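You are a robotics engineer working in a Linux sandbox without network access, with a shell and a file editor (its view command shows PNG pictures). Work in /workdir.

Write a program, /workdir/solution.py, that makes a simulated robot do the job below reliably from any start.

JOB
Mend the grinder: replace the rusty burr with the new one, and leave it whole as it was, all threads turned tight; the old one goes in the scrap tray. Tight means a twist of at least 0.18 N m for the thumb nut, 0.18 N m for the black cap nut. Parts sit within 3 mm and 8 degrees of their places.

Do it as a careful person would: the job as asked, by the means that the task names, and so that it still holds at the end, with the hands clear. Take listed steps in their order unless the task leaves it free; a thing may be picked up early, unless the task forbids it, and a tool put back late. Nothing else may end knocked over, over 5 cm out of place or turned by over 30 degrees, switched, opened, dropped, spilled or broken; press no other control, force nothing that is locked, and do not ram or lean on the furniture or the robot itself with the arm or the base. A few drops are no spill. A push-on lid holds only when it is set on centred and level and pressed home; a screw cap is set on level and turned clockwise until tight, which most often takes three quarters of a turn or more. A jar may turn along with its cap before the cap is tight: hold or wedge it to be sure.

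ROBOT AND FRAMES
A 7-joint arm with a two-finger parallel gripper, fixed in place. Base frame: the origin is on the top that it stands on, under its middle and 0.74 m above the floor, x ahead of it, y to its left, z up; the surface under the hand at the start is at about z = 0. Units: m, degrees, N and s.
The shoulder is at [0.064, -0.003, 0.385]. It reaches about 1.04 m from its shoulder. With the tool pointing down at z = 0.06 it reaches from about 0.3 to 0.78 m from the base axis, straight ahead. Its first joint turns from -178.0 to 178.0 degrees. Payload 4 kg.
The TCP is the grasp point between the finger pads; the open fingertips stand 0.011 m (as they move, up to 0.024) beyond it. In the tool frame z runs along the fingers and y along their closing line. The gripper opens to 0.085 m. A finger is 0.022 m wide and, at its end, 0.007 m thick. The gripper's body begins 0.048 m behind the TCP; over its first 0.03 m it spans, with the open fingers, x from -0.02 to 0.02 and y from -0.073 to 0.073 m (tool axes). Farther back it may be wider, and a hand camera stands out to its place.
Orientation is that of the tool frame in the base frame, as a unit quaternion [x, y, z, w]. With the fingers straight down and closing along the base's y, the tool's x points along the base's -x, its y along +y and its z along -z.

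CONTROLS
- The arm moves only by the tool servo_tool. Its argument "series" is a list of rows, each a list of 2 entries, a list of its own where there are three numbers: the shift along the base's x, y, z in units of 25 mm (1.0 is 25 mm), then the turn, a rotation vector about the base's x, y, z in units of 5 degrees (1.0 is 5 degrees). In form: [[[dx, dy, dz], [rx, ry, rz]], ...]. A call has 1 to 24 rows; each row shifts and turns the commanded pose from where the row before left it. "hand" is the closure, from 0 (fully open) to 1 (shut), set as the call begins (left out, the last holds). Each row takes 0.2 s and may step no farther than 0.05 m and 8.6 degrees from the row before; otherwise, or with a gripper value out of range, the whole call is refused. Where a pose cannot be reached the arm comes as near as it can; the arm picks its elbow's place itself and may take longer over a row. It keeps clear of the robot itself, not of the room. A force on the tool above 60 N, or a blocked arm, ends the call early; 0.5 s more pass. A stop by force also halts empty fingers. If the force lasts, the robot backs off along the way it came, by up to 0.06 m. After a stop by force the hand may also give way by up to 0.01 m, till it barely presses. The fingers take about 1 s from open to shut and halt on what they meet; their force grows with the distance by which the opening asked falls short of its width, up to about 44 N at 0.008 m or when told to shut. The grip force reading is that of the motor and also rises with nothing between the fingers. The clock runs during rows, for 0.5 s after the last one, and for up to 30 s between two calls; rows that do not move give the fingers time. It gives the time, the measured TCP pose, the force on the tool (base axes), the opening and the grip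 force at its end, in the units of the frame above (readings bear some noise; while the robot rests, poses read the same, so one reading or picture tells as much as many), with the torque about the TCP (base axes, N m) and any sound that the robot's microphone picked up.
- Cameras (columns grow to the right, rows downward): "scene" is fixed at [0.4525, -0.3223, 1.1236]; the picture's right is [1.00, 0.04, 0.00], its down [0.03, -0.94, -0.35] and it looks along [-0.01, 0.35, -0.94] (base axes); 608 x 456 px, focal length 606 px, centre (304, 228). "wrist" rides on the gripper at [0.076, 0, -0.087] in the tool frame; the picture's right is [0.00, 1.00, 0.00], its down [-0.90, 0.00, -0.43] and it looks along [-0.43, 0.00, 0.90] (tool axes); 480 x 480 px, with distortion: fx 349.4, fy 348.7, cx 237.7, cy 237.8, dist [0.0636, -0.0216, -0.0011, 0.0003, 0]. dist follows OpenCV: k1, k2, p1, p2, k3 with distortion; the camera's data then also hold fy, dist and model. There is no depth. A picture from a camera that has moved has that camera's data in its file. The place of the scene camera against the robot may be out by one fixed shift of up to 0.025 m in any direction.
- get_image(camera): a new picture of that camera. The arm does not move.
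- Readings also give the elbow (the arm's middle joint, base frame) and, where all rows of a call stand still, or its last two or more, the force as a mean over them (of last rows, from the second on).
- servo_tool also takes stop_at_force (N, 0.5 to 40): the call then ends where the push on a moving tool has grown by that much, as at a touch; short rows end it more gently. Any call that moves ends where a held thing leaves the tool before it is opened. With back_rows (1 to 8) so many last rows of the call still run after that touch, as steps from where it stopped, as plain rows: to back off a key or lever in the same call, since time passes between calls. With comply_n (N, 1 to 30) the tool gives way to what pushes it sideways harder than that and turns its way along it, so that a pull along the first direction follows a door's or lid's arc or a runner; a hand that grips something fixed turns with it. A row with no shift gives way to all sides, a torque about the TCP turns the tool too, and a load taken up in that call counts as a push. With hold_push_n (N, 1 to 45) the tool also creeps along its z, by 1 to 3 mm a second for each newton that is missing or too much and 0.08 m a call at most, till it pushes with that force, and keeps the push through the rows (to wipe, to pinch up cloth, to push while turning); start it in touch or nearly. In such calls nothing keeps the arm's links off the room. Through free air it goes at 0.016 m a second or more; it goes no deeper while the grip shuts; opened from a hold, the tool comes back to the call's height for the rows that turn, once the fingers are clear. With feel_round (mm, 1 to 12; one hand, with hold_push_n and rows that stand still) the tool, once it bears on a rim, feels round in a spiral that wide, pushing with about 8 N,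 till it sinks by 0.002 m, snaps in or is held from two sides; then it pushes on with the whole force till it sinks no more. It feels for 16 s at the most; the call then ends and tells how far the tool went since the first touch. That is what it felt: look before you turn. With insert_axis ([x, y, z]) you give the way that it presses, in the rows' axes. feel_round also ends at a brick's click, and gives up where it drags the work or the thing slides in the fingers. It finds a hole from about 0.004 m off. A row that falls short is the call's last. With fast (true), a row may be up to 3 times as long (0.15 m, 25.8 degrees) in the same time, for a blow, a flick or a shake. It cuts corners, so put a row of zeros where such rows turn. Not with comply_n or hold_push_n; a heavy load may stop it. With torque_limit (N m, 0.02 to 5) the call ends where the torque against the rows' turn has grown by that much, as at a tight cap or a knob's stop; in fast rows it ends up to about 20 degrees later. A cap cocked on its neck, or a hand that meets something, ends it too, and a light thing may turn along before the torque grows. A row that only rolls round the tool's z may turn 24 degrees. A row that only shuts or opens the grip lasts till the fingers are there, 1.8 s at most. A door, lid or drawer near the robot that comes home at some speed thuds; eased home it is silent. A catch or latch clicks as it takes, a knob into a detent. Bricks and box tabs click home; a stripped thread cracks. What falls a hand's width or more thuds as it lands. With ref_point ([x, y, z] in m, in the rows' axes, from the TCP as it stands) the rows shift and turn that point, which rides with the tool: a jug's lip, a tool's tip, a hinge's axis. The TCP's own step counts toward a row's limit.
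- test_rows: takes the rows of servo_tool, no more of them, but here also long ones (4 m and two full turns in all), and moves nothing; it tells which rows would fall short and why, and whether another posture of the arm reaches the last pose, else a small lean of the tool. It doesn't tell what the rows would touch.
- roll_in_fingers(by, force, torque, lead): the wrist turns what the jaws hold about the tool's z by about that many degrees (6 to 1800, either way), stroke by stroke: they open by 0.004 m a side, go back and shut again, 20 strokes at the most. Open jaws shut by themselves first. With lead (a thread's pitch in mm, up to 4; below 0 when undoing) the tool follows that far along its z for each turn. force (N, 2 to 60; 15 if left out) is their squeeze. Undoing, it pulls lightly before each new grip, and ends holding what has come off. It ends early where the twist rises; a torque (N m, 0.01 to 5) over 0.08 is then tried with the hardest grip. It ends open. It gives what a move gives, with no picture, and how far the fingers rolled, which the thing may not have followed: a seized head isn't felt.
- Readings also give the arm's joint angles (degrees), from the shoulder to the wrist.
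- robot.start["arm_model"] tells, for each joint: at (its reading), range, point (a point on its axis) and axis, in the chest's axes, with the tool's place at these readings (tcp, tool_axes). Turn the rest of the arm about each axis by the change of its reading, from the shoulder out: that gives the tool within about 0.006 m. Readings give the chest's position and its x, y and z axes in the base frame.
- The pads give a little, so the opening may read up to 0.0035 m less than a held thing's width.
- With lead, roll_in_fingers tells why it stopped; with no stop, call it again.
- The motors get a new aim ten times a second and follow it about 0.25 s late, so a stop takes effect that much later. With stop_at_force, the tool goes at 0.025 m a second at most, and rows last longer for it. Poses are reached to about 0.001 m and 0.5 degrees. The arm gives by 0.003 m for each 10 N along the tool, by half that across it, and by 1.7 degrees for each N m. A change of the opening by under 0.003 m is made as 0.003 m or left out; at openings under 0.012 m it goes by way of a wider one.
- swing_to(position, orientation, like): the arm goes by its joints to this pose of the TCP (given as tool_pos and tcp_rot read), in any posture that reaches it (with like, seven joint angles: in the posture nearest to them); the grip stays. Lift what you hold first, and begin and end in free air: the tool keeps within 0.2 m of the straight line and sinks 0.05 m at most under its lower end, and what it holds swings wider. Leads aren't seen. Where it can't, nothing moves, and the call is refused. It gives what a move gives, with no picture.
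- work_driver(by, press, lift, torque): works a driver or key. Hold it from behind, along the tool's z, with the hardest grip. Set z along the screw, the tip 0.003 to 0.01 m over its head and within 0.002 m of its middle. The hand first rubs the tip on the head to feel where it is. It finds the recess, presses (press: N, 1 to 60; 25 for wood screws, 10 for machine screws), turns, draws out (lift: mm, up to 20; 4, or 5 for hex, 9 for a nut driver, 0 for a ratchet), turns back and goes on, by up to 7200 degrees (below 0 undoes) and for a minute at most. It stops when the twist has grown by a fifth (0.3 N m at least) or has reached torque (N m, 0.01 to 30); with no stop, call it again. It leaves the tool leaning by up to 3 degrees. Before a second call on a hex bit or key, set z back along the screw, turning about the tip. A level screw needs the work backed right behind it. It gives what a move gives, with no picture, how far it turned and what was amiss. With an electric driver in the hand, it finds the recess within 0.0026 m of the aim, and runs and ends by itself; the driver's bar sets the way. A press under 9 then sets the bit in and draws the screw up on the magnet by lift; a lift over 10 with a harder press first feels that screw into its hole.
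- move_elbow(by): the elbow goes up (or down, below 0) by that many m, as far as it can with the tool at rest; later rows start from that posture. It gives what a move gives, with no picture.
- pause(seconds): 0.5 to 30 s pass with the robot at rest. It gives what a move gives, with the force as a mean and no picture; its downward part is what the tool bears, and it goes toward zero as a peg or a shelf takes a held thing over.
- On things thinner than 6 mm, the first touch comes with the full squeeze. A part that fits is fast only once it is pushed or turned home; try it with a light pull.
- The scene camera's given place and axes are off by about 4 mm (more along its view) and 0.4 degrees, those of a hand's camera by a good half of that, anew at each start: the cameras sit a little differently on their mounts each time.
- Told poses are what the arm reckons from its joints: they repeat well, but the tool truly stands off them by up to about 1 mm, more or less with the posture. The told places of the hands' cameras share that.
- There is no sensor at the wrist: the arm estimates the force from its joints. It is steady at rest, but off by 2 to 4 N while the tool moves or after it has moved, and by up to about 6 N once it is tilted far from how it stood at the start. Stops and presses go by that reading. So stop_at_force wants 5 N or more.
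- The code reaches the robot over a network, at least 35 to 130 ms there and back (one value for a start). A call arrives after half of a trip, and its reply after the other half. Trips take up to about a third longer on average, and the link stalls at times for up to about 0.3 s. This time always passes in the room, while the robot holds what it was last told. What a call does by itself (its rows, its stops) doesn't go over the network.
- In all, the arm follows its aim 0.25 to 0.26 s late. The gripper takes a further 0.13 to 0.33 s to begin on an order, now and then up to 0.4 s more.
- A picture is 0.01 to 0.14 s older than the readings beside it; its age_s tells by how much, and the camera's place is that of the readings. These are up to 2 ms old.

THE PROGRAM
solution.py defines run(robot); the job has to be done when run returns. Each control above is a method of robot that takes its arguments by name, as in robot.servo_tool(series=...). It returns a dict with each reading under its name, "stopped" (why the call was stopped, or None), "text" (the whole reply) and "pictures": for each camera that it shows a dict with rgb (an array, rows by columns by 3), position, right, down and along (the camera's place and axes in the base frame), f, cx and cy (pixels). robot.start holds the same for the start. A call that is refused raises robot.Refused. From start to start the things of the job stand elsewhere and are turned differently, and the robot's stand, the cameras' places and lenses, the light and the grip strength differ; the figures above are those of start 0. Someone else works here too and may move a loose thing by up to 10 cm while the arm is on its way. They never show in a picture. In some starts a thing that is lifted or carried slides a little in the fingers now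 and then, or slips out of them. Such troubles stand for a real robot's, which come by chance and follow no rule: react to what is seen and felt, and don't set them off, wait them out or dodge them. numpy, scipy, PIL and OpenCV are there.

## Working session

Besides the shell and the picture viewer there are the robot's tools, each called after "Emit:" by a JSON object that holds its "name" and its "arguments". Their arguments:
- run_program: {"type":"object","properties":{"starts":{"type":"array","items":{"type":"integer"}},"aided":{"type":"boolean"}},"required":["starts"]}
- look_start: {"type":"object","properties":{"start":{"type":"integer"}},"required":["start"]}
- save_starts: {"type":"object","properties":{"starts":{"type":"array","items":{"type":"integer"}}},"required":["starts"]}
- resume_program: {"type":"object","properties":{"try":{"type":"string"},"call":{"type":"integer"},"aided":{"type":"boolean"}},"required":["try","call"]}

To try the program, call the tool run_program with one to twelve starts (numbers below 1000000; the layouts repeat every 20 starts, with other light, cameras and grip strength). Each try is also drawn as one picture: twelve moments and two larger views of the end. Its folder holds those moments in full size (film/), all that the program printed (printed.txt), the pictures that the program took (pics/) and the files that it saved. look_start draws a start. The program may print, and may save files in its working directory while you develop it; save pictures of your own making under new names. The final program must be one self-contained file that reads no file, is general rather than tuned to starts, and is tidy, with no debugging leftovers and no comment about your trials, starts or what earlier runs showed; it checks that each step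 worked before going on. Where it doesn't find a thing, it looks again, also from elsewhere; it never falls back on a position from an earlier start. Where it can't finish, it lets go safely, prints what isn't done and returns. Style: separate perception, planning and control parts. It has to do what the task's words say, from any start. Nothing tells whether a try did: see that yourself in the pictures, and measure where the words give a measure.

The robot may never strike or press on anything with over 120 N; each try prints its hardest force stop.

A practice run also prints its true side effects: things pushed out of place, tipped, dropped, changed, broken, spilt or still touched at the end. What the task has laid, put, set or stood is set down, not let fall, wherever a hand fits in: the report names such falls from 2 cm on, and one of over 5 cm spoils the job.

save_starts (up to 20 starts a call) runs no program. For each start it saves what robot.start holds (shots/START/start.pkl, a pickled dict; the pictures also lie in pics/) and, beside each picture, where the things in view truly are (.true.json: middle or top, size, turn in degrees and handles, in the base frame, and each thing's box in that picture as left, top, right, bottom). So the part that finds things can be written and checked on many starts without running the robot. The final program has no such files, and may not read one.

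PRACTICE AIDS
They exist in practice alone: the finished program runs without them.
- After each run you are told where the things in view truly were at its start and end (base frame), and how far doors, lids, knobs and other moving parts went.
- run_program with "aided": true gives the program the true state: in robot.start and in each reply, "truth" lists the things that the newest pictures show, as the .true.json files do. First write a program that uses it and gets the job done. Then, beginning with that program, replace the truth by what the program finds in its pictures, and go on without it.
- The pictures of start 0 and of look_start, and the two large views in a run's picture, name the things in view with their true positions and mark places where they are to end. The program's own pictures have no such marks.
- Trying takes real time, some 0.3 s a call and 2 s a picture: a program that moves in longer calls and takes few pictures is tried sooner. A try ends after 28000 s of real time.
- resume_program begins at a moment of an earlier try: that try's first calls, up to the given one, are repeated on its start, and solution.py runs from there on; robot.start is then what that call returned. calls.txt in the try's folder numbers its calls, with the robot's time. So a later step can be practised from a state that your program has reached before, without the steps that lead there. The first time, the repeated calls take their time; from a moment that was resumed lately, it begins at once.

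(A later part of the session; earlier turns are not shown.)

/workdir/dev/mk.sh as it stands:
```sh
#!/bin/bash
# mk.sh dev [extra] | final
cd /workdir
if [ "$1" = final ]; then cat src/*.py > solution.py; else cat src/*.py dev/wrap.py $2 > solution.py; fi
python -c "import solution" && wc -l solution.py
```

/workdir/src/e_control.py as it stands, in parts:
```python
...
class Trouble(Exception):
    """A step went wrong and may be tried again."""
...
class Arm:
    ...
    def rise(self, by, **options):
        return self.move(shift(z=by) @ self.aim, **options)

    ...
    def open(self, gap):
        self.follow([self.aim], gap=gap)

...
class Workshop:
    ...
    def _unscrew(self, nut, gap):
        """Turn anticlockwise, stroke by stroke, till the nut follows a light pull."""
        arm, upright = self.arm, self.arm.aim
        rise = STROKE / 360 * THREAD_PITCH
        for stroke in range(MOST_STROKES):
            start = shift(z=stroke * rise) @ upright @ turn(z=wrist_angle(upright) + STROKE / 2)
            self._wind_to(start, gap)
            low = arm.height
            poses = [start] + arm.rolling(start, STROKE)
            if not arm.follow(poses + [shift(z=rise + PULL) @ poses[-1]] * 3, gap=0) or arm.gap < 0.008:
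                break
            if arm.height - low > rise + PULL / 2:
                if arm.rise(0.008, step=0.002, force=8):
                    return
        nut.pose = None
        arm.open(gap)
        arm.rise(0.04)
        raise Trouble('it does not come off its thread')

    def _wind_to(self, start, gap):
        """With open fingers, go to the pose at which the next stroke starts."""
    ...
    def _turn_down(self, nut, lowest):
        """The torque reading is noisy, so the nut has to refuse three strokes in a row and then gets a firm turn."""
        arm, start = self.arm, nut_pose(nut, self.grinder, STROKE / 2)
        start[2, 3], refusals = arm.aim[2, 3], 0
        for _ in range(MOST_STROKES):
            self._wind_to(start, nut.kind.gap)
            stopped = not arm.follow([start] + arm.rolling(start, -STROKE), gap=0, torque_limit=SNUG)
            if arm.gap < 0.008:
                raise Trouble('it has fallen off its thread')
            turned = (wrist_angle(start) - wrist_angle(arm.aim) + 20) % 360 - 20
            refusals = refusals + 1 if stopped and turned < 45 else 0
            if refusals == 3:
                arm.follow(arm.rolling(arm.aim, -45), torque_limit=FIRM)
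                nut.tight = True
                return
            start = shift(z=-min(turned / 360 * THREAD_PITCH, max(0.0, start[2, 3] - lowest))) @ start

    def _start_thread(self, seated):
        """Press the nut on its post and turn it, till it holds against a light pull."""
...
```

```bash
cd /workdir; python - <<'E'
p='src/e_control.py'
s=open(p).read()
s=s.replace('''max(0.0, start[2, 3] - lowest))) @ start
''','''max(0.0, start[2, 3] - lowest))) @ start
        raise Trouble(f'the {nut.name} does not come tight')
''')
s=s.replace('''        arm.rise(0.04)
        if not nut.tight:
            raise Trouble('the cap nut does not come tight')
''','''        arm.rise(0.04)
''')
open(p,'w').write(s)
E
sed -n 60,445p src/c_perception.py
```

```text
        self.tint = tint
        red, blue = np.moveaxis(self.chroma - tint, 2, 0)
        bright = self.level - np.median(self.level[plain])
        warmth = np.clip((red - blue) / 2, 0, np.clip(-0.25 * bright, 0, 0.07))
        table = (np.hypot(red - warmth, blue + warmth) < 0.055) & (bright > -0.6)
        black = (bright < -0.55) & (red < 0.12) & (blue > 0.04) & (blue < 0.5)
        # Steel mirrors the table, so it also shows by its flutes and edges. The crank's knob is tan.
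        rough = cv2.morphologyEx(bright, cv2.MORPH_GRADIENT, disc(2)) > 0.16
        steel = opened((rough | ~table) & (red < 0.2) & (np.abs(blue - 0.1) < 0.35), 2)
        steel = opened(ndimage.binary_fill_holes(~opened(~steel, 3)), 4)
        self.masks = {'table': table,
                      'glare': (self.level > np.log(250)) & (bright > 0.05),
                      'steel': steel,
                      'yellow': (blue < -0.35) & (red < 0.4),
                      'red': (red > 0.42) & (blue > 0.0),
                      'rust': (red > 0.2) & (red - blue > 0.41) & (blue > -0.35),
                      'blue': (blue > 0.45) & (red < -0.15),
                      'black': black,
                      'matt black': grown(opened(black, 6), 3)}

    def mask(self, colour):
        return self.masks[colour] & ~self.hand_mask

    def pixels(self, points):
        """Pixels of points in the camera's frame."""
        x, y = (points[:, :2] / np.maximum(points[:, 2:], 0.005)).T
        k1, k2, p1, p2, k3 = self.distortion
        r = np.minimum(x * x + y * y, 1.5)
        gain = 1 + r * (k1 + r * (k2 + r * k3))
        bent = [x * gain + 2 * p1 * x * y + p2 * (r + 2 * x * x), y * gain + p1 * (r + 2 * y * y) + 2 * p2 * x * y]
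        return np.column_stack(bent) * self.focal + self.middle

    def project(self, points):
        return self.pixels(apply(inverse(self.pose), points))

    def lookup(self, mask, points):
        """The mask's value at each point; False outside the picture."""
        pixels = np.round(self.project(points)).astype(int)
        inside = ((pixels >= 0) & (pixels < self.size)).all(axis=1)
        pixels[~inside] = 0
        return inside & mask[pixels[:, 1], pixels[:, 0]]

    def on_level(self, pixel, level):
        """The point at that height which a pixel shows."""
        ideal = cv2.undistortPoints(((pixel - self.middle) / self.focal).reshape(1, 1, 2), np.eye(3), self.distortion)
        ray = self.pose[:3, :3] @ np.append(ideal, 1.0)
        return self.pose[:3, 3] + ray * (level - self.pose[2, 3]) / min(ray[2], -1e-3)

    def silhouette(self, bodies, grow=0):
        mask = np.zeros(self.size[::-1], np.uint8)
        for shape, pose in bodies:
            to_camera = inverse(self.pose) @ pose
            for solid in shape.solids:
                corners = apply(to_camera, solid.corners)
                if corners[:, 2].min() > 0.0:
                    outline = cv2.convexHull(np.round(self.pixels(corners).clip(-4000, 4000) * 4).astype(np.int32))
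                    cv2.fillConvexPoly(mask, outline, 1, shift=2)
        return grown(mask, grow)

    def edge_support(self, shape, pose, offsets):
        """How much of the shape's edges would lie on the picture's, for each offset of its position."""
        points, spans = shape.visible_edges(apply(inverse(pose), self.pose[:3, 3]))
        every = slice(None, None, len(points) // 120 + 1)
        pixels = self.project(apply(pose, points[every]))
        along = self.project(apply(pose, points[every] + spans[every])) - pixels
        x, y = unit(along).T
        centre = apply(pose, [shape.centre])
        moved = (pixels + (self.project(centre + offsets) - self.project(centre))[:, None]).astype(np.float32)
        slopes = cv2.remap(self.slopes * ~self.hand_mask[..., None], moved[..., 0], moved[..., 1], cv2.INTER_LINEAR)
        energy = np.maximum((slopes * np.column_stack([y * y, -2 * x * y, x * x])).sum(axis=2), 0)
        return energy / (energy + 0.05 ** 2) @ np.linalg.norm(along, axis=1)

    def match_edges(self, shape, to_camera, reach, scenery):
        """Look up to `reach` pixels to either side of the shape's visible edges for edges in the picture."""
        points, spans = shape.visible_edges(inverse(to_camera)[:3, 3])
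        seen = apply(to_camera, points)
        pixels = self.pixels(seen)
        keep = (seen[:, 2] > 0.02) & ((pixels > reach + 3) & (pixels < self.size - reach - 4)).all(axis=1)
        for other, pose in self.hand + scenery:
            to_other = inverse(pose) @ self.pose
            keep[keep] = ~other.hides(apply(to_other, seen[keep]), to_other[:3, 3])
        points, pixels = points[keep], pixels[keep]
        along = self.pixels(apply(to_camera, points + spans[keep])) - pixels
        normals = unit(along)[:, ::-1] * [1, -1]
        offsets, weights = self._nearest_edges(pixels, normals, reach) if keep.any() else (np.zeros(0), np.zeros(0))
        return Edges(points, pixels + offsets[:, None] * normals, normals, weights, np.linalg.norm(along, axis=1))

    def _nearest_edges(self, pixels, normals, reach):
        steps = np.arange(-reach - 1, reach + 1.01, 0.5)
        grid = (pixels[:, None] + steps[:, None] * normals[:, None]).astype(np.float32)
        profile = cv2.remap(self.light, grid[..., 0], grid[..., 1], cv2.INTER_LINEAR)
        slope = np.linalg.norm(profile[:, 2:] - profile[:, :-2], axis=2)
        before, here, after = slope[:, :-2], slope[:, 1:-1], slope[:, 2:]
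        grey = (profile[:, 2:-2].mean(axis=2) + 1e-4) ** (1 / 2.2)
        contrast = here / (2.2 * grey ** 1.2 * (grey + 0.12))
        strength = contrast ** 2 / (contrast ** 2 + 0.08 ** 2) * ((here >= before) & (here > after))
        steps = steps[2:-2]
        best = np.arange(len(pixels)), (strength * np.exp(-0.5 * (steps / reach) ** 2)).argmax(axis=1)
        peak = (before - after)[best] / np.minimum((before - 2 * here + after)[best], -1e-9)
        return steps[best[1]] + 0.25 * peak.clip(-1, 1), strength[best]


@dataclass
class Edges:
    """Points of a shape, the picture's edges found for them, and how clear and how long those are."""
    points: np.ndarray
    pixels: np.ndarray
    normals: np.ndarray
    weights: np.ndarray
    lengths: np.ndarray


@dataclass
class Match:
    pose: np.ndarray
    score: float


def best(matches):
    return max(matches, key=lambda match: match.score, default=Match(None, 0.0))


def ranked(matches):
    return sorted(matches, key=lambda match: -match.score)


def disc(radius):
    return cv2.getStructuringElement(cv2.MORPH_ELLIPSE, (2 * radius + 1, 2 * radius + 1))


def opened(mask, radius):
    return cv2.morphologyEx(mask.astype(np.uint8), cv2.MORPH_OPEN, disc(radius)) > 0


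def grown(mask, radius):
    return cv2.dilate(mask.astype(np.uint8), disc(radius)) > 0


def nudge(change):
    """Pose of three shifts and three turns."""
    return shift(*change[:3]) @ turn(*change[3:6])


def fit_edges(shape, views, to_camera, spread, reaches, scenery=()):
    """Find the numbers x, expected within `spread` of zero, that lay the shape on the pictures' edges.

    `to_camera(x, view)` is the shape's pose in a camera. Returns x and the share of the
    shape's visible edges that the pictures then confirm.
    """
    spread = np.array(spread, float)
    x, score = np.zeros(len(spread)), 0.0
    for reach in reaches:
        found = [view.match_edges(shape, to_camera(x * spread, view), reach, list(scenery)) for view in views]

        def misses(at):
            return np.concatenate([((view.pixels(apply(to_camera(at * spread, view), edges.points)) - edges.pixels)
                                    * edges.normals).sum(axis=1) for view, edges in zip(views, found)])

        evidence = np.concatenate([edges.weights * edges.lengths for edges in found])
        miss, step = misses(x), np.zeros(len(x))
        slopes = np.column_stack([(misses(x + 1e-3 * axis) - miss) / 1e-3 for axis in np.eye(len(x))])
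        for scale in (reach, reach / 2, reach / 4):
            weights = evidence / 2.5 / (1 + ((miss + slopes @ step) / scale) ** 2)
            step = -np.linalg.solve(slopes.T @ (weights[:, None] * slopes) + np.eye(len(x)),
                                    slopes.T @ (weights * miss) + x)
        x = x + step
        confirmed = evidence @ np.exp(-0.5 * ((miss + slopes @ step) / 0.8) ** 2)
        score = confirmed / (sum(edges.lengths.sum() for edges in found) + 30)
    return x * spread, float(score)


def fit_pose(shape, views, pose, spread, scenery, axes):
    """Refine a pose; `spread` is how far it may be off along and about `axes`.

    Blur and shade make things look a little larger or smaller, so the size is fitted too.
    """
    rest, middle = inverse(axes) @ pose, shift(*shape.centre)

    def to_camera(x, view):
        swell = middle @ np.diag([1 + x[6]] * 3 + [1]) @ inverse(middle)
        return inverse(view.pose) @ axes @ nudge(x) @ rest @ swell

    spread = (*spread, 0.0004 / np.abs(shape.corners - shape.centre).max())
    change, score = fit_edges(shape, views, to_camera, spread, (6, 4, 3, 2, 2), scenery)
    return Match(axes @ nudge(change) @ rest, score)


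def slide(shape, views, pose, reach=0.012):
    """Shift a pose sideways to where the shape's edges meet the most edges of the pictures."""
    steps = np.arange(-reach, reach + 0.0005, 0.001)
    offsets = np.stack(np.meshgrid(steps, steps, 0.0), axis=-1).reshape(-1, 3)
    return shift(*offsets[sum(view.edge_support(shape, pose, offsets) for view in views).argmax()]) @ pose


def blobs(mask, split=0):
    """Each patch of a mask with its area and middle; also the lumps of a patch that are thicker than `split`."""
    count, labels, stats, middles = cv2.connectedComponentsWithStats(mask.astype(np.uint8))
    areas = stats[:, cv2.CC_STAT_AREA]
    found = [(labels == i, areas[i], middles[i]) for i in range(1, count) if areas[i] >= 20]
    lumps = blobs(opened(mask, split)) if split else []
    return found + [lump for lump in lumps if lump[1] < 0.6 * areas[labels[lump[0]][0]]]


def spot_grinder(view):
    """Rough pose of the grinder, front and back unknown: two yellow nuts with the red hopper between."""
    nuts = [view.on_level(middle, 0.094) for _, _, middle in blobs(view.mask('yellow'))]
    red = view.mask('red')
    plate = np.vstack([circle(0.015, 0.076, x=x) for x in (-0.056, 0.056)] + [circle(0.036, 0.115)])
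    matches = [Match(None, 0.25)]
    for i, one in enumerate(nuts):
        for other in nuts[:i]:
            x, y, _ = (one + other) / 2
            misfit = abs(np.linalg.norm(one - other) / (2 * STUD_X) - 1)
            if misfit < 0.12 and 0.2 < radius_of([x, y]) < 0.9:
                pose = shift(x, y) @ turn(z=math.degrees(math.atan2(*(one - other)[1::-1])))
                matches.append(Match(pose, view.lookup(red, apply(pose, plate)).mean() - misfit))
    return best(matches).pose


def measure_grinder(views, rough, parts):
    """Fit the whole grinder and the mounting error of the hand's camera to pictures from several sides."""
    solids = GRINDER.solids + [Solid(apply(part.seat, solid.corners))
                               for part in parts for solid in part.kind.shape.solids]
    whole = Shape(solids, [apply(part.seat, loop) for part in parts for loop in part.kind.shape.loops], spacing=0.003)
    spread = [0.005, 0.005, 0.001, 0, 0, 2] + [0.003, 0.003, 0.003, 0.3, 0.3, 0.3]
    fits = []
    for start in (rough, rough @ turn(z=180)):
        x, score = fit_edges(whole, views, lambda x, view: inverse(view.pose @ nudge(x[6:])) @ start @ nudge(x),
                             spread, (10, 8, 6, 4, 3, 2, 2))
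        fits.append((Match(start @ nudge(x), score), nudge(x[6:])))
    return max(fits, key=lambda fit: fit[0].score)


class Finder:
    """Looks for one kind of thing among the bodies whose places are known."""

    def __init__(self, kind, grinder, scenery):
        self.kind, self.grinder, self.scenery = kind, grinder, scenery
        self._patches = lru_cache(maxsize=None)(self._unexplained)

    def _unexplained(self, view):
        """Pixels of the thing's colour that no known body accounts for."""
        similar = [(shape, pose) for shape, pose in self.scenery if self.kind.colour in LOOKS[shape]]
        return opened(view.mask(self.kind.colour) & ~view.silhouette(similar, grow=4), 1)

    def hidden(self, view, pose):
        """Whether known bodies would hide much of the thing in this pose."""
        points = apply(pose, self.kind.shape.points)
        behind = [shape.hides(apply(inverse(other), points), apply(inverse(other), view.pose[:3, 3]))
                  for shape, other in self.scenery]
        return np.any(behind, axis=0).mean() > 0.5

    def sightings(self, view):
        """For each patch of the right colour and size on the table or the grinder, the poses that would give it."""
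        hidden = view.silhouette(self.scenery, grow=3) | view.hand_mask
        ground = view.mask('table') | hidden
        found = []
        for patch, area, middle in blobs(self._patches(view), split=7):
            if ground[grown(patch, 8) & ~grown(patch, 4)].mean() > 0.4:
                found.append(self._explain(view, patch, area, middle, hidden))
        return list(filter(None, found))

    def _levels(self, view, pixel):
        """Heights of the surfaces that a thing seen at this pixel may be standing on."""
        def local(level):
            return apply(inverse(self.grinder), view.on_level(pixel, level + self.kind.shape.centre[2]))[:2]

        levels = [] if (np.abs(local(0.0)) < BOARD_HALF).all() else [0.0]
        levels += [level for level in (BOARD_TOP, 0.076, 0.085) if (np.abs(local(level)) < BOARD_HALF).all()]
        reach = 0.02 + np.linalg.norm(self.kind.shape.centre[:2])
        return levels + [level for level in (0.1, 0.115, 0.13, 0.144, 0.156, 0.165)
                         if np.linalg.norm(local(level)) < reach]

    def _explain(self, view, patch, area, middle, hidden):
        shape, matches = self.kind.shape, []
        step = 6 if np.ptp(shape.corners, axis=0).max() > 0.1 else 22.5
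        for level in self._levels(view, middle):
            for lying in self.kind.ways_to_lie():
                period = 360 if 1 < tilt_of(lying) < 179 else self.kind.symmetry
                tries = []
                for yaw in np.arange(0, max(period, 1), step):
                    pose = resting(shape, turn(z=yaw) @ lying, level)
                    match = self._lay_over(view, pose, patch, area, middle, hidden)
                    if match is None:
                        break
                    tries.append(match)
                matches += ranked(tries)[:2 if step < 10 else 4]
        return ranked(match for match in matches if match.score > 0.35 * self.kind.fill)

    def _lay_over(self, view, pose, patch, area, middle, hidden):
        """Slide the pose under a patch and score the overlap; None if their sizes differ too much."""
        centre = apply(pose, self.kind.shape.centre)
        target = view.on_level(middle, centre[2])
        pose = shift(*(target - centre)) @ pose
        for last in (False, True):
            outline = view.silhouette([(self.kind.shape, pose)]) & (patch | ~hidden)
            moments = cv2.moments(outline.astype(np.uint8), True)
            if not 0.25 * area < moments['m00'] < 3 * area / self.kind.fill:
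                return None
            if last:
                shared = np.count_nonzero(outline & patch)
                return Match(pose, shared / (area + moments['m00'] - shared))
            drawn = np.array([moments['m10'], moments['m01']]) / moments['m00']
            pose = shift(*(target - view.on_level(drawn, centre[2]))) @ pose

    def candidates(self, view):
        """Places worth a closer look."""
        return [best(self.track([view], match.pose) for match in matches[:3]) for matches in self.sightings(view)]

    def identify(self, views, guess):
        """The best explanation of what close pictures show near a guessed pose."""
        shape = self.kind.shape
        near = apply(guess, shape.centre)
        poses = [match.pose for view in views for matches in self.sightings(view) for match in matches
                 if np.linalg.norm((apply(match.pose, shape.centre) - near)[:2]) < 0.05]
        poses.append(slide(shape, views, guess, reach=0.03))
        fits = ranked(self.track(views, pose) for pose in poses)
        raised = apply(fits[0].pose, shape.corners)[:, 2].min() > 0.01
        if fits[0].score > 0.1 and (raised or fits[0].score < self.kind.sure + DOUBT):
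            others = {round(tilt_of(fit.pose), -1): fit for fit in fits[:2:-1]}
            crooked = self._fit_crooked(views, fits[:3] + ranked(others.values()))
            fits = [crooked] if crooked.score > fits[0].score + 0.06 else fits
        match = self.either_way_up(views, fits[0])
        return match if self._could_be_real(views, match.pose) else Match(match.pose, 0.0)

    def _could_be_real(self, views, pose):
        """A real thing is not sunk in the table. Paper is as grey as steel, but its grey goes on round a drawing."""
        outlines = [view.silhouette([(self.kind.shape, pose)]) for view in views]
        rings = [grown(outline, 14) & ~grown(outline, 6) for outline in outlines]
        drawn = self.kind.colour == 'steel' and all((self._patches(view) & ring).sum() > 0.4 * ring.sum()
                                                    for view, ring in zip(views, rings))
        return not drawn and apply(pose, self.kind.shape.corners)[:, 2].min() > -0.006

    def _fit_crooked(self, views, fits):
        """The best fit among poses that lean, as on an edge or on another thing; a random search in rounds."""
        shape, chance = self.kind.shape, np.random.default_rng(0)
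        reach = np.minimum(30, np.degrees(0.015 / np.abs(shape.corners - shape.centre).max(axis=0)[[1, 0]]))
        for count in (60, 30):
            crooked = []
            for match in itertools.islice(itertools.cycle(fits), count):
                axes = placed_at(match.pose, apply(match.pose, shape.centre))
                foot = apply(match.pose, shape.corners)[:, 2].min() + chance.choice([0, 0, 0.01, 0.02])
                lean = turn(*chance.uniform(-reach, reach) * chance.choice([0, 1, 1, 1]))
                pose = resting(shape, axes @ lean @ inverse(axes) @ match.pose, foot)
                crooked.append(self.refine(views, slide(shape, views, pose), CROOKED))
            fits = ranked(fits + [self.refine(views, match.pose, CROOKED) for match in ranked(crooked)[:5]])[:3]
        return fits[0]

    def either_way_up(self, views, match):
        """A nut has much the same outline from both ends, so try it turned over as well."""
        if 180 not in self.kind.rolls:
            return match
        other = self.refine(views, match.pose @ shift(z=2 * self.kind.handle[2]) @ turn(y=180), SHIFTED)
        return other if other.score > match.score + 0.02 else match

    def track(self, views, pose):
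        """Fit a thing that lies as the pose says, but maybe a little to one side."""
        return self.refine(views, slide(self.kind.shape, views, pose), ON_LEVEL)

    def follow(self, views, pose, spread, axes):
        """Fit a thing that may have slid along the z of `axes` or swung about their y."""
        match = self.refine(views, pose, spread, axes)
        if match.score > self.kind.sure + 0.12:
            return match
        moved = best(self.refine(views, axes @ shift(z=slid) @ turn(y=swung) @ inverse(axes) @ pose, SHIFTED, axes)
                     for slid in (-0.008, -0.004, 0, 0.004, 0.008) for swung in range(-24, 25, 6))
        return moved if moved.score > match.score + 0.06 else match

    def refine(self, views, pose, spread, axes=None):
        axes = shift(*apply(pose, self.kind.shape.centre)) if axes is None else axes
        match = fit_pose(self.kind.shape, views, pose, spread, self.scenery, axes)
        return Match(match.pose, match.score * self._colour_agreement(views, match.pose))

    def _colour_agreement(self, views, pose):
        """1 if the thing's colour fills its outline and ends there, else less."""
        shared = either = 0
        for view in views:
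            outline = view.silhouette([(self.kind.shape, pose)])
            colour = view.mask(self.kind.colour) | view.mask('glare')
            if self.kind.colour == 'steel':     # the grinder's dark disc is about as wide as the burr
                colour &= ~(view.mask('matt black') & view.silhouette([(GRINDER, self.grinder)]))
            shared += np.count_nonzero(outline & colour)
            either += np.count_nonzero((outline & ~view.hand_mask) | (self._patches(view) & grown(outline, 8)))
        return min(1.0, shared / (either + 1) / self.kind.fill)
```

```bash
cd /workdir; dev/mk.sh final; cp solution.py /tmp/final_046.py; rm -rf /tmp/src_046; cp -r src /tmp/src_046; awk 'length>120' solution.py; python -m pyflakes solution.py 2>&1 | head; grep -n "open(\|pickle\|truth\|print(" solution.py | grep -v "arm.open\|def open"
```

```text
1819 solution.py
python3.13: No module named pyflakes
1732:                print(f'Stopped: {reason}. Not done: ' + '; '.join(name for name, _ in self.steps[number:]) + '.')
1735:        print('Done: the burr is changed, the threads are tight and the old burr is in the tray.')
1744:                print(f'Trouble while trying to {name}: {trouble}.')
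```

Emit:
{"name": "run_program", "arguments": {"starts": [200,201,202,203,204,205,206,207,208,209,210,211]}}

```text
start 200: the program ran to its end; ended at 1101 s after 476 calls; force stops 0; side effects: none; picture: runs/046_start200/film.png
truly, at the start (base frame, m): new burr middle [0.732, 0.014, 0.018], turned -91.0 degrees; grinder hopper middle [0.45, 0.16, 0.1], turned 0.0 degrees; black collar middle [0.45, 0.16, 0.137], turned 0.0 degrees; grinder crank middle [0.45, 0.204, 0.168], turned 90.0 degrees; thumb nut middle [0.365, 0.16, 0.087], turned 0.0 degrees; thumb nut middle [0.535, 0.16, 0.087], turned 0.0 degrees; black cap nut middle [0.45, 0.16, 0.167], turned 0.0 degrees; rusty burr middle [0.45, 0.16, 0.088], turned 0.0 degrees; bmill scrap top [0.8, 0.16, 0.004], turned 0.0 degrees
truly, at the end (base frame, m): new burr middle [0.45, 0.16, 0.088], turned -90.0 degrees; grinder hopper middle [0.45, 0.16, 0.1], turned 0.0 degrees; black collar middle [0.45, 0.159, 0.137], turned -31.0 degrees; grinder crank middle [0.45, 0.203, 0.168], turned 90.0 degrees; thumb nut middle [0.365, 0.16, 0.087], turned 158.0 degrees; thumb nut middle [0.535, 0.16, 0.087], turned -171.0 degrees; black cap nut middle [0.45, 0.16, 0.167], turned -162.0 degrees; rusty burr middle [0.803, 0.16, 0.022], turned -20.0 degrees; bmill scrap top [0.8, 0.16, 0.004], turned 0.0 degrees; leaflet middle [0.151, 0.381, 0.133], turned -10.0 degrees
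Done: the burr is changed, the threads are tight and the old burr is in the tray.

start 201: the program ran to its end; ended at 1538 s after 638 calls; force stops 0; side effects: none; picture: runs/046_start201/film.png
truly, at the start (base frame, m): new burr middle [0.395, 0.423, 0.018], turned -112.0 degrees; grinder hopper middle [0.5, 0.29, 0.1], turned -180.0 degrees; black collar middle [0.5, 0.29, 0.137], turned 180.0 degrees; grinder crank middle [0.5, 0.246, 0.168], turned -90.0 degrees; thumb nut middle [0.585, 0.29, 0.087], turned -180.0 degrees; thumb nut middle [0.415, 0.29, 0.087], turned -180.0 degrees; black cap nut middle [0.5, 0.29, 0.167], turned -180.0 degrees; rusty burr middle [0.5, 0.29, 0.088], turned -180.0 degrees; bmill scrap top [0.233, 0.404, 0.004], turned -108.0 degrees
truly, at the end (base frame, m): new burr middle [0.5, 0.291, 0.088], turned 0.0 degrees; grinder hopper middle [0.5, 0.29, 0.1], turned 180.0 degrees; black collar middle [0.5, 0.291, 0.137], turned -148.0 degrees; grinder crank middle [0.5, 0.247, 0.168], turned -90.0 degrees; thumb nut middle [0.585, 0.29, 0.087], turned 0.0 degrees; thumb nut middle [0.415, 0.29, 0.087], turned 0.0 degrees; black cap nut middle [0.5, 0.29, 0.167], turned 39.0 degrees; rusty burr middle [0.233, 0.404, 0.022], turned -159.0 degrees; bmill scrap top [0.233, 0.404, 0.004], turned -108.0 degrees; scrap tray middle [0.233, 0.404, 0.015], turned -108.0 degrees; leaflet middle [0.764, 0.016, 0.133], turned 174.0 degrees
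Trouble while trying to take off the hopper: it slipped out of the fingers.
Trouble while trying to put the rusty burr in the scrap tray: it slipped out of the fingers.
Trouble while trying to fit the new burr: no way to take it.
Trouble while trying to fit the new burr: the fingers met something before they were round it.
Trouble while trying to fit the new burr: it does not go down to its seat.
Trouble while trying to fit the crank: it is not where it was expected.
Done: the burr is changed, the threads are tight and the old burr is in the tray.

start 202: the program ran to its end; ended at 1132 s after 467 calls; force stops 0; side effects: none; picture: runs/046_start202/film.png
truly, at the start (base frame, m): new burr middle [0.555, 0.428, 0.018], turned 127.0 degrees; grinder hopper middle [0.55, 0.29, 0.1], turned -180.0 degrees; black collar middle [0.55, 0.29, 0.137], turned 180.0 degrees; grinder crank middle [0.55, 0.246, 0.168], turned -90.0 degrees; thumb nut middle [0.635, 0.29, 0.087], turned -180.0 degrees; thumb nut middle [0.465, 0.29, 0.087], turned -180.0 degrees; black cap nut middle [0.55, 0.29, 0.167], turned -180.0 degrees; rusty burr middle [0.55, 0.29, 0.088], turned -180.0 degrees; bmill scrap top [0.304, 0.336, 0.004], turned 4.0 degrees; scrap tray middle [0.304, 0.336, 0.015], turned 4.0 degrees
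truly, at the end (base frame, m): new burr middle [0.55, 0.29, 0.088], turned 90.0 degrees; grinder hopper middle [0.55, 0.29, 0.1], turned -180.0 degrees; black collar middle [0.55, 0.291, 0.137], turned -157.0 degrees; grinder crank middle [0.55, 0.247, 0.168], turned -90.0 degrees; thumb nut middle [0.635, 0.29, 0.087], turned -15.0 degrees; thumb nut middle [0.465, 0.29, 0.087], turned 67.0 degrees; black cap nut middle [0.55, 0.29, 0.167], turned 5.0 degrees; rusty burr middle [0.304, 0.337, 0.022], turned -172.0 degrees; bmill scrap top [0.304, 0.336, 0.004], turned 4.0 degrees; leaflet middle [0.753, 0.037, 0.133], turned -172.0 degrees; scrap tray middle [0.304, 0.336, 0.015], turned 4.0 degrees
Done: the burr is changed, the threads are tight and the old burr is in the tray.

start 203: the program ran to its end; ended at 1171 s after 480 calls; force stops 0; side effects: none; picture: runs/046_start203/film.png
truly, at the start (base frame, m): new burr middle [0.511, 0.457, 0.018], turned 105.0 degrees; grinder hopper middle [0.55, 0.34, 0.1], turned -180.0 degrees; black collar middle [0.55, 0.34, 0.137], turned 180.0 degrees; grinder crank middle [0.55, 0.296, 0.168], turned -90.0 degrees; thumb nut middle [0.635, 0.34, 0.087], turned -180.0 degrees; thumb nut middle [0.465, 0.34, 0.087], turned -180.0 degrees; black cap nut middle [0.55, 0.34, 0.167], turned -180.0 degrees; rusty burr middle [0.55, 0.34, 0.088], turned -180.0 degrees; bmill scrap top [0.2, 0.34, 0.004], turned 180.0 degrees; leaflet middle [0.677, 0.103, 0.133], turned 176.0 degrees
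truly, at the end (base frame, m): new burr middle [0.551, 0.34, 0.088], turned 90.0 degrees; grinder hopper middle [0.55, 0.34, 0.1], turned -180.0 degrees; black collar middle [0.55, 0.341, 0.137], turned 157.0 degrees; grinder crank middle [0.55, 0.297, 0.168], turned -91.0 degrees; thumb nut middle [0.635, 0.34, 0.087], turned -2.0 degrees; thumb nut middle [0.465, 0.34, 0.087], turned 64.0 degrees; black cap nut middle [0.55, 0.34, 0.167], turned 7.0 degrees; rusty burr middle [0.2, 0.34, 0.022], turned -141.0 degrees; bmill scrap top [0.2, 0.34, 0.004], turned -180.0 degrees; leaflet middle [0.677, 0.103, 0.133], turned 176.0 degrees
Done: the burr is changed, the threads are tight and the old burr is in the tray.

start 204: the program ran to its end; ended at 1185 s after 522 calls; force stops 0; side effects: none; picture: runs/046_start204/film.png
truly, at the start (base frame, m): new burr middle [0.634, -0.017, 0.018], turned -140.0 degrees; grinder hopper middle [0.45, 0.16, 0.1], turned 0.0 degrees; black collar middle [0.45, 0.16, 0.137], turned 0.0 degrees; grinder crank middle [0.45, 0.204, 0.168], turned 90.0 degrees; thumb nut middle [0.365, 0.16, 0.087], turned 0.0 degrees; thumb nut middle [0.535, 0.16, 0.087], turned 0.0 degrees; black cap nut middle [0.45, 0.16, 0.167], turned 0.0 degrees; rusty burr middle [0.45, 0.16, 0.088], turned 0.0 degrees; bmill scrap top [0.8, 0.16, 0.004], turned 0.0 degrees; leaflet middle [0.289, 0.404, 0.133], turned 3.0 degrees
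truly, at the end (base frame, m): new burr middle [0.45, 0.161, 0.088], turned -90.0 degrees; grinder hopper middle [0.451, 0.161, 0.1], turned 0.0 degrees; black collar middle [0.45, 0.159, 0.137], turned 10.0 degrees; grinder crank middle [0.451, 0.203, 0.168], turned 89.0 degrees; thumb nut middle [0.365, 0.16, 0.087], turned 165.0 degrees; thumb nut middle [0.535, 0.16, 0.087], turned -180.0 degrees; black cap nut middle [0.45, 0.16, 0.167], turned -164.0 degrees; rusty burr middle [0.799, 0.159, 0.022], turned -20.0 degrees; bmill scrap top [0.8, 0.16, 0.004], turned 0.0 degrees; leaflet middle [0.289, 0.404, 0.133], turned 3.0 degrees
Trouble while trying to put the rusty burr in the scrap tray: it slipped out of the fingers.
Trouble while trying to fit the hopper: it has slid in the fingers.
Done: the burr is changed, the threads are tight and the old burr is in the tray.

start 205: the program ran to its end; ended at 1171 s after 476 calls; force stops 0; side effects: none; picture: runs/046_start205/film.png
truly, at the start (base frame, m): new burr middle [0.232, -0.681, 0.018], turned 141.0 degrees; grinder hopper middle [0.11, -0.5, 0.1], turned -90.0 degrees; black collar middle [0.11, -0.5, 0.137], turned -90.0 degrees; grinder crank middle [0.154, -0.5, 0.168], turned 0.0 degrees; thumb nut middle [0.11, -0.415, 0.087], turned -90.0 degrees; thumb nut middle [0.11, -0.585, 0.087], turned -90.0 degrees; black cap nut middle [0.11, -0.5, 0.167], turned -90.0 degrees; rusty burr middle [0.11, -0.5, 0.088], turned -90.0 degrees; bmill scrap top [0.105, -0.718, 0.004], turned 151.0 degrees
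truly, at the end (base frame, m): new burr middle [0.11, -0.5, 0.088], turned 180.0 degrees; grinder hopper middle [0.11, -0.5, 0.1], turned -90.0 degrees; black collar middle [0.11, -0.499, 0.137], turned 86.0 degrees; grinder crank middle [0.154, -0.5, 0.168], turned -1.0 degrees; thumb nut middle [0.11, -0.415, 0.087], turned 93.0 degrees; thumb nut middle [0.11, -0.585, 0.087], turned 108.0 degrees; black cap nut middle [0.11, -0.5, 0.167], turned 90.0 degrees; rusty burr middle [0.105, -0.719, 0.022], turned -85.0 degrees; bmill scrap top [0.105, -0.718, 0.004], turned 151.0 degrees; scrap tray middle [0.105, -0.718, 0.015], turned 151.0 degrees; leaflet middle [0.341, -0.244, 0.133], turned -88.0 degrees
Done: the burr is changed, the threads are tight and the old burr is in the tray.

start 206: the program ran to its end; ended at 1133 s after 475 calls; force stops 0; side effects: none; picture: runs/046_start206/film.png
truly, at the start (base frame, m): new burr middle [0.576, -0.114, 0.018], turned 126.0 degrees; grinder hopper middle [0.55, 0.06, 0.1], turned 0.0 degrees; black collar middle [0.55, 0.06, 0.137], turned 0.0 degrees; grinder crank middle [0.55, 0.104, 0.168], turned 90.0 degrees; thumb nut middle [0.465, 0.06, 0.087], turned 0.0 degrees; thumb nut middle [0.635, 0.06, 0.087], turned 0.0 degrees; black cap nut middle [0.55, 0.06, 0.167], turned 0.0 degrees; rusty burr middle [0.55, 0.06, 0.088], turned 0.0 degrees; bmill scrap top [0.758, 0.039, 0.004], turned 170.0 degrees
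truly, at the end (base frame, m): new burr middle [0.55, 0.06, 0.088], turned 180.0 degrees; grinder hopper middle [0.55, 0.059, 0.1], turned 0.0 degrees; black collar middle [0.549, 0.059, 0.137], turned -89.0 degrees; grinder crank middle [0.55, 0.103, 0.168], turned 89.0 degrees; thumb nut middle [0.465, 0.06, 0.087], turned -171.0 degrees; thumb nut middle [0.635, 0.06, 0.087], turned -161.0 degrees; black cap nut middle [0.55, 0.06, 0.167], turned -148.0 degrees; rusty burr middle [0.759, 0.039, 0.022], turned 5.0 degrees; bmill scrap top [0.758, 0.039, 0.004], turned 170.0 degrees; scrap tray middle [0.758, 0.039, 0.015], turned 170.0 degrees; leaflet middle [0.341, 0.325, 0.133], turned 5.0 degrees
Done: the burr is changed, the threads are tight and the old burr is in the tray.

start 207: the program ran to its end; ended at 1111 s after 478 calls; force stops 0; side effects: none; picture: runs/046_start207/film.png
truly, at the start (base frame, m): new burr middle [0.179, 0.434, 0.018], turned 71.0 degrees; grinder hopper middle [0.5, 0.29, 0.1], turned -180.0 degrees; black collar middle [0.5, 0.29, 0.137], turned 180.0 degrees; grinder crank middle [0.5, 0.246, 0.168], turned -90.0 degrees; thumb nut middle [0.585, 0.29, 0.087], turned -180.0 degrees; thumb nut middle [0.415, 0.29, 0.087], turned -180.0 degrees; black cap nut middle [0.5, 0.29, 0.167], turned -180.0 degrees; rusty burr middle [0.5, 0.29, 0.088], turned -180.0 degrees; bmill scrap top [0.274, 0.292, 0.004], turned -111.0 degrees; scrap tray middle [0.274, 0.292, 0.015], turned -111.0 degrees
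truly, at the end (base frame, m): new burr middle [0.499, 0.29, 0.088], turned 0.0 degrees; grinder hopper middle [0.499, 0.29, 0.1], turned 180.0 degrees; black collar middle [0.5, 0.291, 0.137], turned 119.0 degrees; grinder crank middle [0.5, 0.247, 0.168], turned -90.0 degrees; thumb nut middle [0.585, 0.29, 0.087], turned 13.0 degrees; thumb nut middle [0.415, 0.29, 0.087], turned 23.0 degrees; black cap nut middle [0.5, 0.29, 0.167], turned 19.0 degrees; rusty burr middle [0.274, 0.293, 0.022], turned -172.0 degrees; bmill scrap top [0.274, 0.292, 0.004], turned -111.0 degrees; leaflet middle [0.611, 0.049, 0.133], turned 175.0 degrees; scrap tray middle [0.274, 0.292, 0.015], turned -111.0 degrees
Done: the burr is changed, the threads are tight and the old burr is in the tray.

start 208: the program ran to its end; ended at 1120 s after 469 calls; force stops 0; side effects: none; picture: runs/046_start208/film.png
truly, at the start (base frame, m): new burr middle [0.441, 0.04, 0.018], turned 136.0 degrees; grinder hopper middle [0.559, -0.148, 0.1], turned 135.0 degrees; black collar middle [0.559, -0.148, 0.137], turned 135.0 degrees; grinder crank middle [0.528, -0.18, 0.168], turned -135.0 degrees; thumb nut middle [0.619, -0.209, 0.087], turned 135.0 degrees; thumb nut middle [0.499, -0.088, 0.087], turned 135.0 degrees; black cap nut middle [0.559, -0.148, 0.167], turned 135.0 degrees; rusty burr middle [0.559, -0.148, 0.088], turned 135.0 degrees; bmill scrap top [0.311, 0.099, 0.004], turned 135.0 degrees; scrap tray middle [0.311, 0.099, 0.015], turned 135.0 degrees
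truly, at the end (base frame, m): new burr middle [0.559, -0.148, 0.088], turned 135.0 degrees; grinder hopper middle [0.558, -0.149, 0.1], turned 135.0 degrees; black collar middle [0.559, -0.148, 0.137], turned 113.0 degrees; grinder crank middle [0.528, -0.179, 0.168], turned -135.0 degrees; thumb nut middle [0.619, -0.209, 0.087], turned -32.0 degrees; thumb nut middle [0.499, -0.088, 0.087], turned -11.0 degrees; black cap nut middle [0.559, -0.148, 0.167], turned -16.0 degrees; rusty burr middle [0.309, 0.096, 0.022], turned 171.0 degrees; bmill scrap top [0.311, 0.099, 0.004], turned 135.0 degrees; leaflet middle [0.426, -0.403, 0.133], turned 134.0 degrees
Done: the burr is changed, the threads are tight and the old burr is in the tray.

start 209: the program ran to its end; ended at 1146 s after 474 calls; force stops 0; side effects: none; picture: runs/046_start209/film.png
truly, at the start (base frame, m): new burr middle [0.087, 0.415, 0.018], turned 27.0 degrees; grinder hopper middle [0.5, 0.29, 0.1], turned -180.0 degrees; black collar middle [0.5, 0.29, 0.137], turned 180.0 degrees; grinder crank middle [0.5, 0.246, 0.168], turned -90.0 degrees; thumb nut middle [0.585, 0.29, 0.087], turned -180.0 degrees; thumb nut middle [0.415, 0.29, 0.087], turned -180.0 degrees; black cap nut middle [0.5, 0.29, 0.167], turned -180.0 degrees; rusty burr middle [0.5, 0.29, 0.088], turned -180.0 degrees; bmill scrap top [0.15, 0.29, 0.004], turned 180.0 degrees
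truly, at the end (base frame, m): new burr middle [0.5, 0.29, 0.088], turned 0.0 degrees; grinder hopper middle [0.501, 0.29, 0.1], turned -180.0 degrees; black collar middle [0.5, 0.291, 0.137], turned 160.0 degrees; grinder crank middle [0.5, 0.247, 0.168], turned -91.0 degrees; thumb nut middle [0.585, 0.29, 0.087], turned -4.0 degrees; thumb nut middle [0.415, 0.29, 0.087], turned 17.0 degrees; black cap nut middle [0.5, 0.29, 0.167], turned 19.0 degrees; rusty burr middle [0.15, 0.291, 0.022], turned -137.0 degrees; bmill scrap top [0.15, 0.29, 0.004], turned -180.0 degrees; leaflet middle [0.786, 0.06, 0.133], turned -168.0 degrees
Done: the burr is changed, the threads are tight and the old burr is in the tray.

start 210: the program ran to its end; ended at 1100 s after 478 calls; force stops 0; side effects: none; picture: runs/046_start210/film.png
truly, at the start (base frame, m): new burr middle [0.617, 0.0, 0.018], turned -57.0 degrees; grinder hopper middle [0.45, 0.16, 0.1], turned 0.0 degrees; black collar middle [0.45, 0.16, 0.137], turned 0.0 degrees; grinder crank middle [0.45, 0.204, 0.168], turned 90.0 degrees; thumb nut middle [0.365, 0.16, 0.087], turned 0.0 degrees; thumb nut middle [0.535, 0.16, 0.087], turned 0.0 degrees; black cap nut middle [0.45, 0.16, 0.167], turned 0.0 degrees; rusty burr middle [0.45, 0.16, 0.088], turned 0.0 degrees; bmill scrap top [0.8, 0.16, 0.004], turned 0.0 degrees
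truly, at the end (base frame, m): new burr middle [0.45, 0.16, 0.088], turned 0.0 degrees; grinder hopper middle [0.449, 0.159, 0.1], turned 0.0 degrees; black collar middle [0.45, 0.159, 0.137], turned -27.0 degrees; grinder crank middle [0.45, 0.203, 0.168], turned 89.0 degrees; thumb nut middle [0.365, 0.16, 0.087], turned 171.0 degrees; thumb nut middle [0.535, 0.16, 0.087], turned -164.0 degrees; black cap nut middle [0.45, 0.16, 0.167], turned -159.0 degrees; rusty burr middle [0.771, 0.144, 0.022], turned -3.0 degrees; bmill scrap top [0.801, 0.16, 0.004], turned 0.0 degrees; leaflet middle [0.224, 0.39, 0.133], turned -3.0 degrees
Done: the burr is changed, the threads are tight and the old burr is in the tray.

start 211: the program ran to its end; ended at 1181 s after 486 calls; force stops 0; side effects: none; picture: runs/046_start211/film.png
truly, at the start (base frame, m): new burr middle [0.532, 0.436, 0.018], turned 75.0 degrees; grinder hopper middle [0.55, 0.29, 0.1], turned -180.0 degrees; black collar middle [0.55, 0.29, 0.137], turned 180.0 degrees; grinder crank middle [0.55, 0.246, 0.168], turned -90.0 degrees; thumb nut middle [0.635, 0.29, 0.087], turned -180.0 degrees; thumb nut middle [0.465, 0.29, 0.087], turned -180.0 degrees; black cap nut middle [0.55, 0.29, 0.167], turned -180.0 degrees; rusty burr middle [0.55, 0.29, 0.088], turned -180.0 degrees; bmill scrap top [0.348, 0.294, 0.004], turned -84.0 degrees; scrap tray middle [0.348, 0.294, 0.015], turned -84.0 degrees
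truly, at the end (base frame, m): new burr middle [0.55, 0.289, 0.088], turned 90.0 degrees; grinder hopper middle [0.55, 0.29, 0.1], turned 180.0 degrees; black collar middle [0.55, 0.291, 0.137], turned 180.0 degrees; grinder crank middle [0.55, 0.247, 0.168], turned -90.0 degrees; thumb nut middle [0.635, 0.29, 0.087], turned 110.0 degrees; thumb nut middle [0.465, 0.29, 0.087], turned 40.0 degrees; black cap nut middle [0.55, 0.29, 0.167], turned 18.0 degrees; rusty burr middle [0.349, 0.295, 0.022], turned -164.0 degrees; bmill scrap top [0.348, 0.294, 0.004], turned -85.0 degrees; scrap tray middle [0.348, 0.294, 0.015], turned -85.0 degrees; leaflet middle [0.779, 0.0, 0.133], turned 170.0 degrees
Trouble while trying to fit the hopper: it is not where it was expected.
Done: the burr is changed, the threads are tight and the old burr is in the tray.
```

```bash
cd /workdir; cmp solution.py /tmp/final_046.py && echo same; wc -l solution.py; ls runs | tail -20; grep -n "open(\|pickle\|np.load\|imread\|imwrite\|truth" solution.py | head
```

```text
same
1819 solution.py
042_start184
042_start185
042_start193
043_start173
044_start176
044_start184
045_start173
045_start184
046_start200
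046_start201
046_start202
046_start203
046_start204
046_start205
046_start206
046_start207
046_start208
046_start209
046_start210
046_start211
1192:    def open(self, gap):
1287:                arm.open(self.grasp.gap)
1489:            arm.open(grasp.gap)
1505:        self.arm.open(0.045)
1553:        arm.open(self.grasp.gap)
1577:        arm.open(gap)
1684:        arm.open(nut.kind.gap)
1690:        arm.open(gap)
1707:            arm.open(max(arm.gap, 0.045))
1755:            arm.open(max(arm.gap, 0.045))
```

View /workdir/runs/046_start201/film.png

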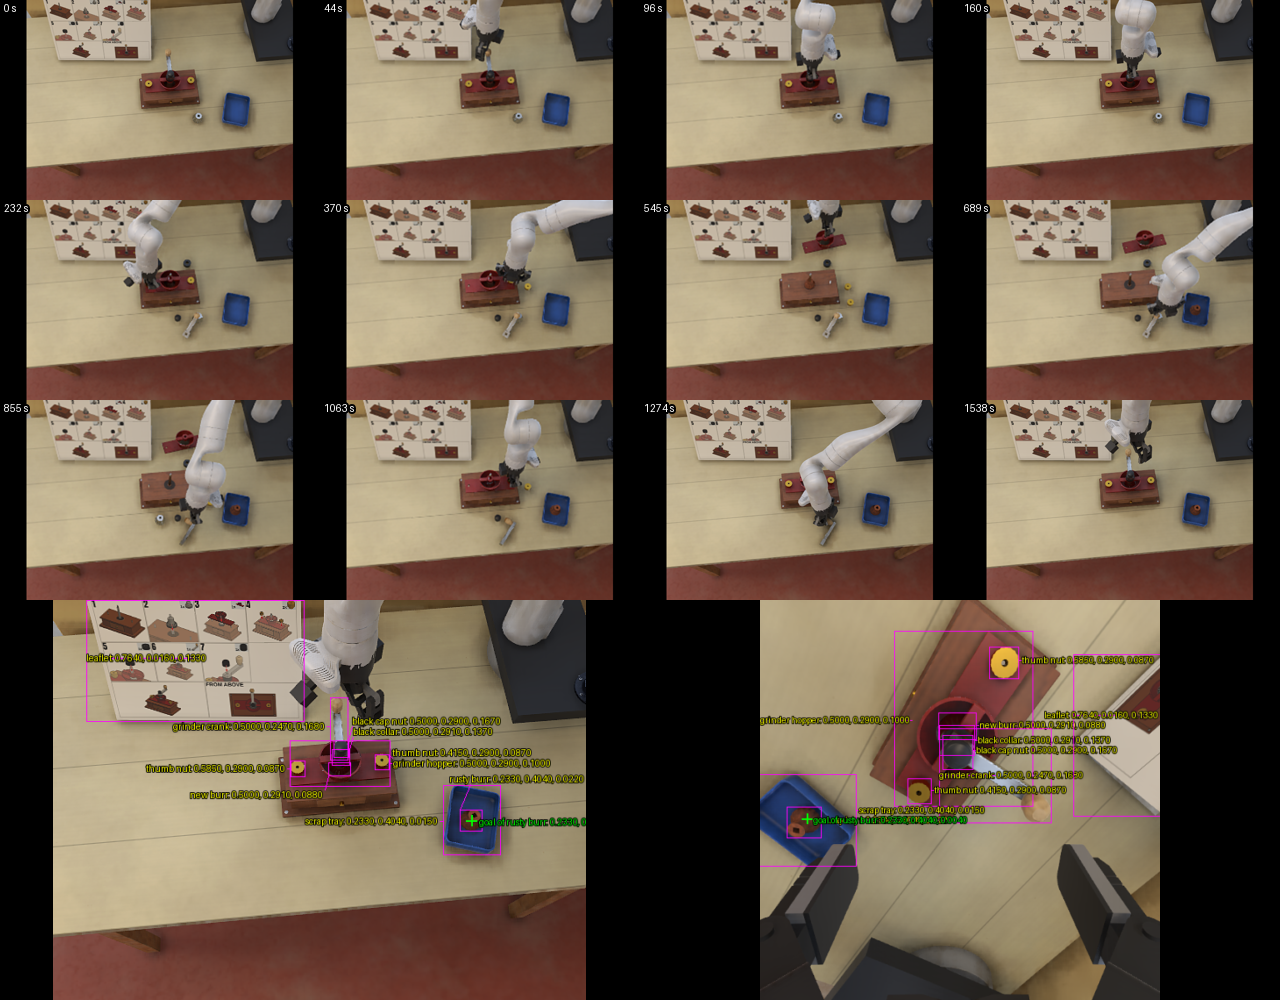

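```bash
cd /workdir; cat runs/046_start201/printed.txt; ls runs/046_start201 runs/046_start201/film; ls runs/046_start201/pics | wc -l; ls runs/046_start201/pics | grep scene | head -40
```

```text
Trouble while trying to take off the hopper: it slipped out of the fingers.
Trouble while trying to put the rusty burr in the scrap tray: it slipped out of the fingers.
Trouble while trying to fit the new burr: no way to take it.
Trouble while trying to fit the new burr: the fingers met something before they were round it.
Trouble while trying to fit the new burr: it does not go down to its seat.
Trouble while trying to fit the crank: it is not where it was expected.
Done: the burr is changed, the threads are tight and the old burr is in the tray.
runs/046_start201:
calls.txt
film
film.png
pics
printed.txt
solution.py

runs/046_start201/film:
00_0s.png
01_44s.png
02_96s.png
03_160s.png
04_232s.png
05_370s.png
06_545s.png
07_689s.png
08_855s.png
09_1063s.png
10_1274s.png
11_1538s.png
278
000_scene.json
000_scene.png
002_scene.json
002_scene.png
019_scene.json
019_scene.png
071_scene.json
071_scene.png
093_scene.json
093_scene.png
114_scene.json
114_scene.png
157_scene.json
157_scene.png
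198_scene.json
198_scene.png
219_scene.json
219_scene.png
240_scene.json
240_scene.png
364_scene.json
364_scene.png
575_scene.json
575_scene.png
```

```bash
cd /workdir; wc -l src/*; cat dev/mk.sh; ls dev
```

```text
  171 src/a_geometry.py
  178 src/b_things.py
  443 src/c_perception.py
  303 src/d_planning.py
  724 src/e_control.py
 1819 total
#!/bin/bash
# mk.sh dev [extra] | final
cd /workdir
if [ "$1" = final ]; then cat src/*.py > solution.py; else cat src/*.py dev/wrap.py $2 > solution.py; fi
python -c "import solution" && wc -l solution.py
around.sh
audit.py
base.py
drop.py
e1.py
e10.py
e2.py
e3.py
e4.py
e5.py
e6.py
e7.py
e8.py
e9.py
last.sh
leaf.json
lib.py
lib0.py
low.py
mk.sh
mont.py
pics.py
recm.py
resume.py
rl.py
rp.py
short.py
show.sh
stats.py
strokes.py
t1.py
t10.py
t11.py
t12.py
t13.py
t14.py
t15.py
t16.py
t17.py
t18.py
t19.py
t2.py
t20.py
t21.py
t22.py
t23.py
t24.py
t25.py
t26.py
t27.py
t28.py
t29.py
t3.py
t30.py
t31.py
t32.py
t33.py
t34.py
t35.py
t36.py
t37.py
t38.py
t39.py
t4.py
t40.py
t41.py
t42.py
t5.py
t6.py
t7.py
t8.py
t9.py
t9b.py
tip.py
wrap.py
```

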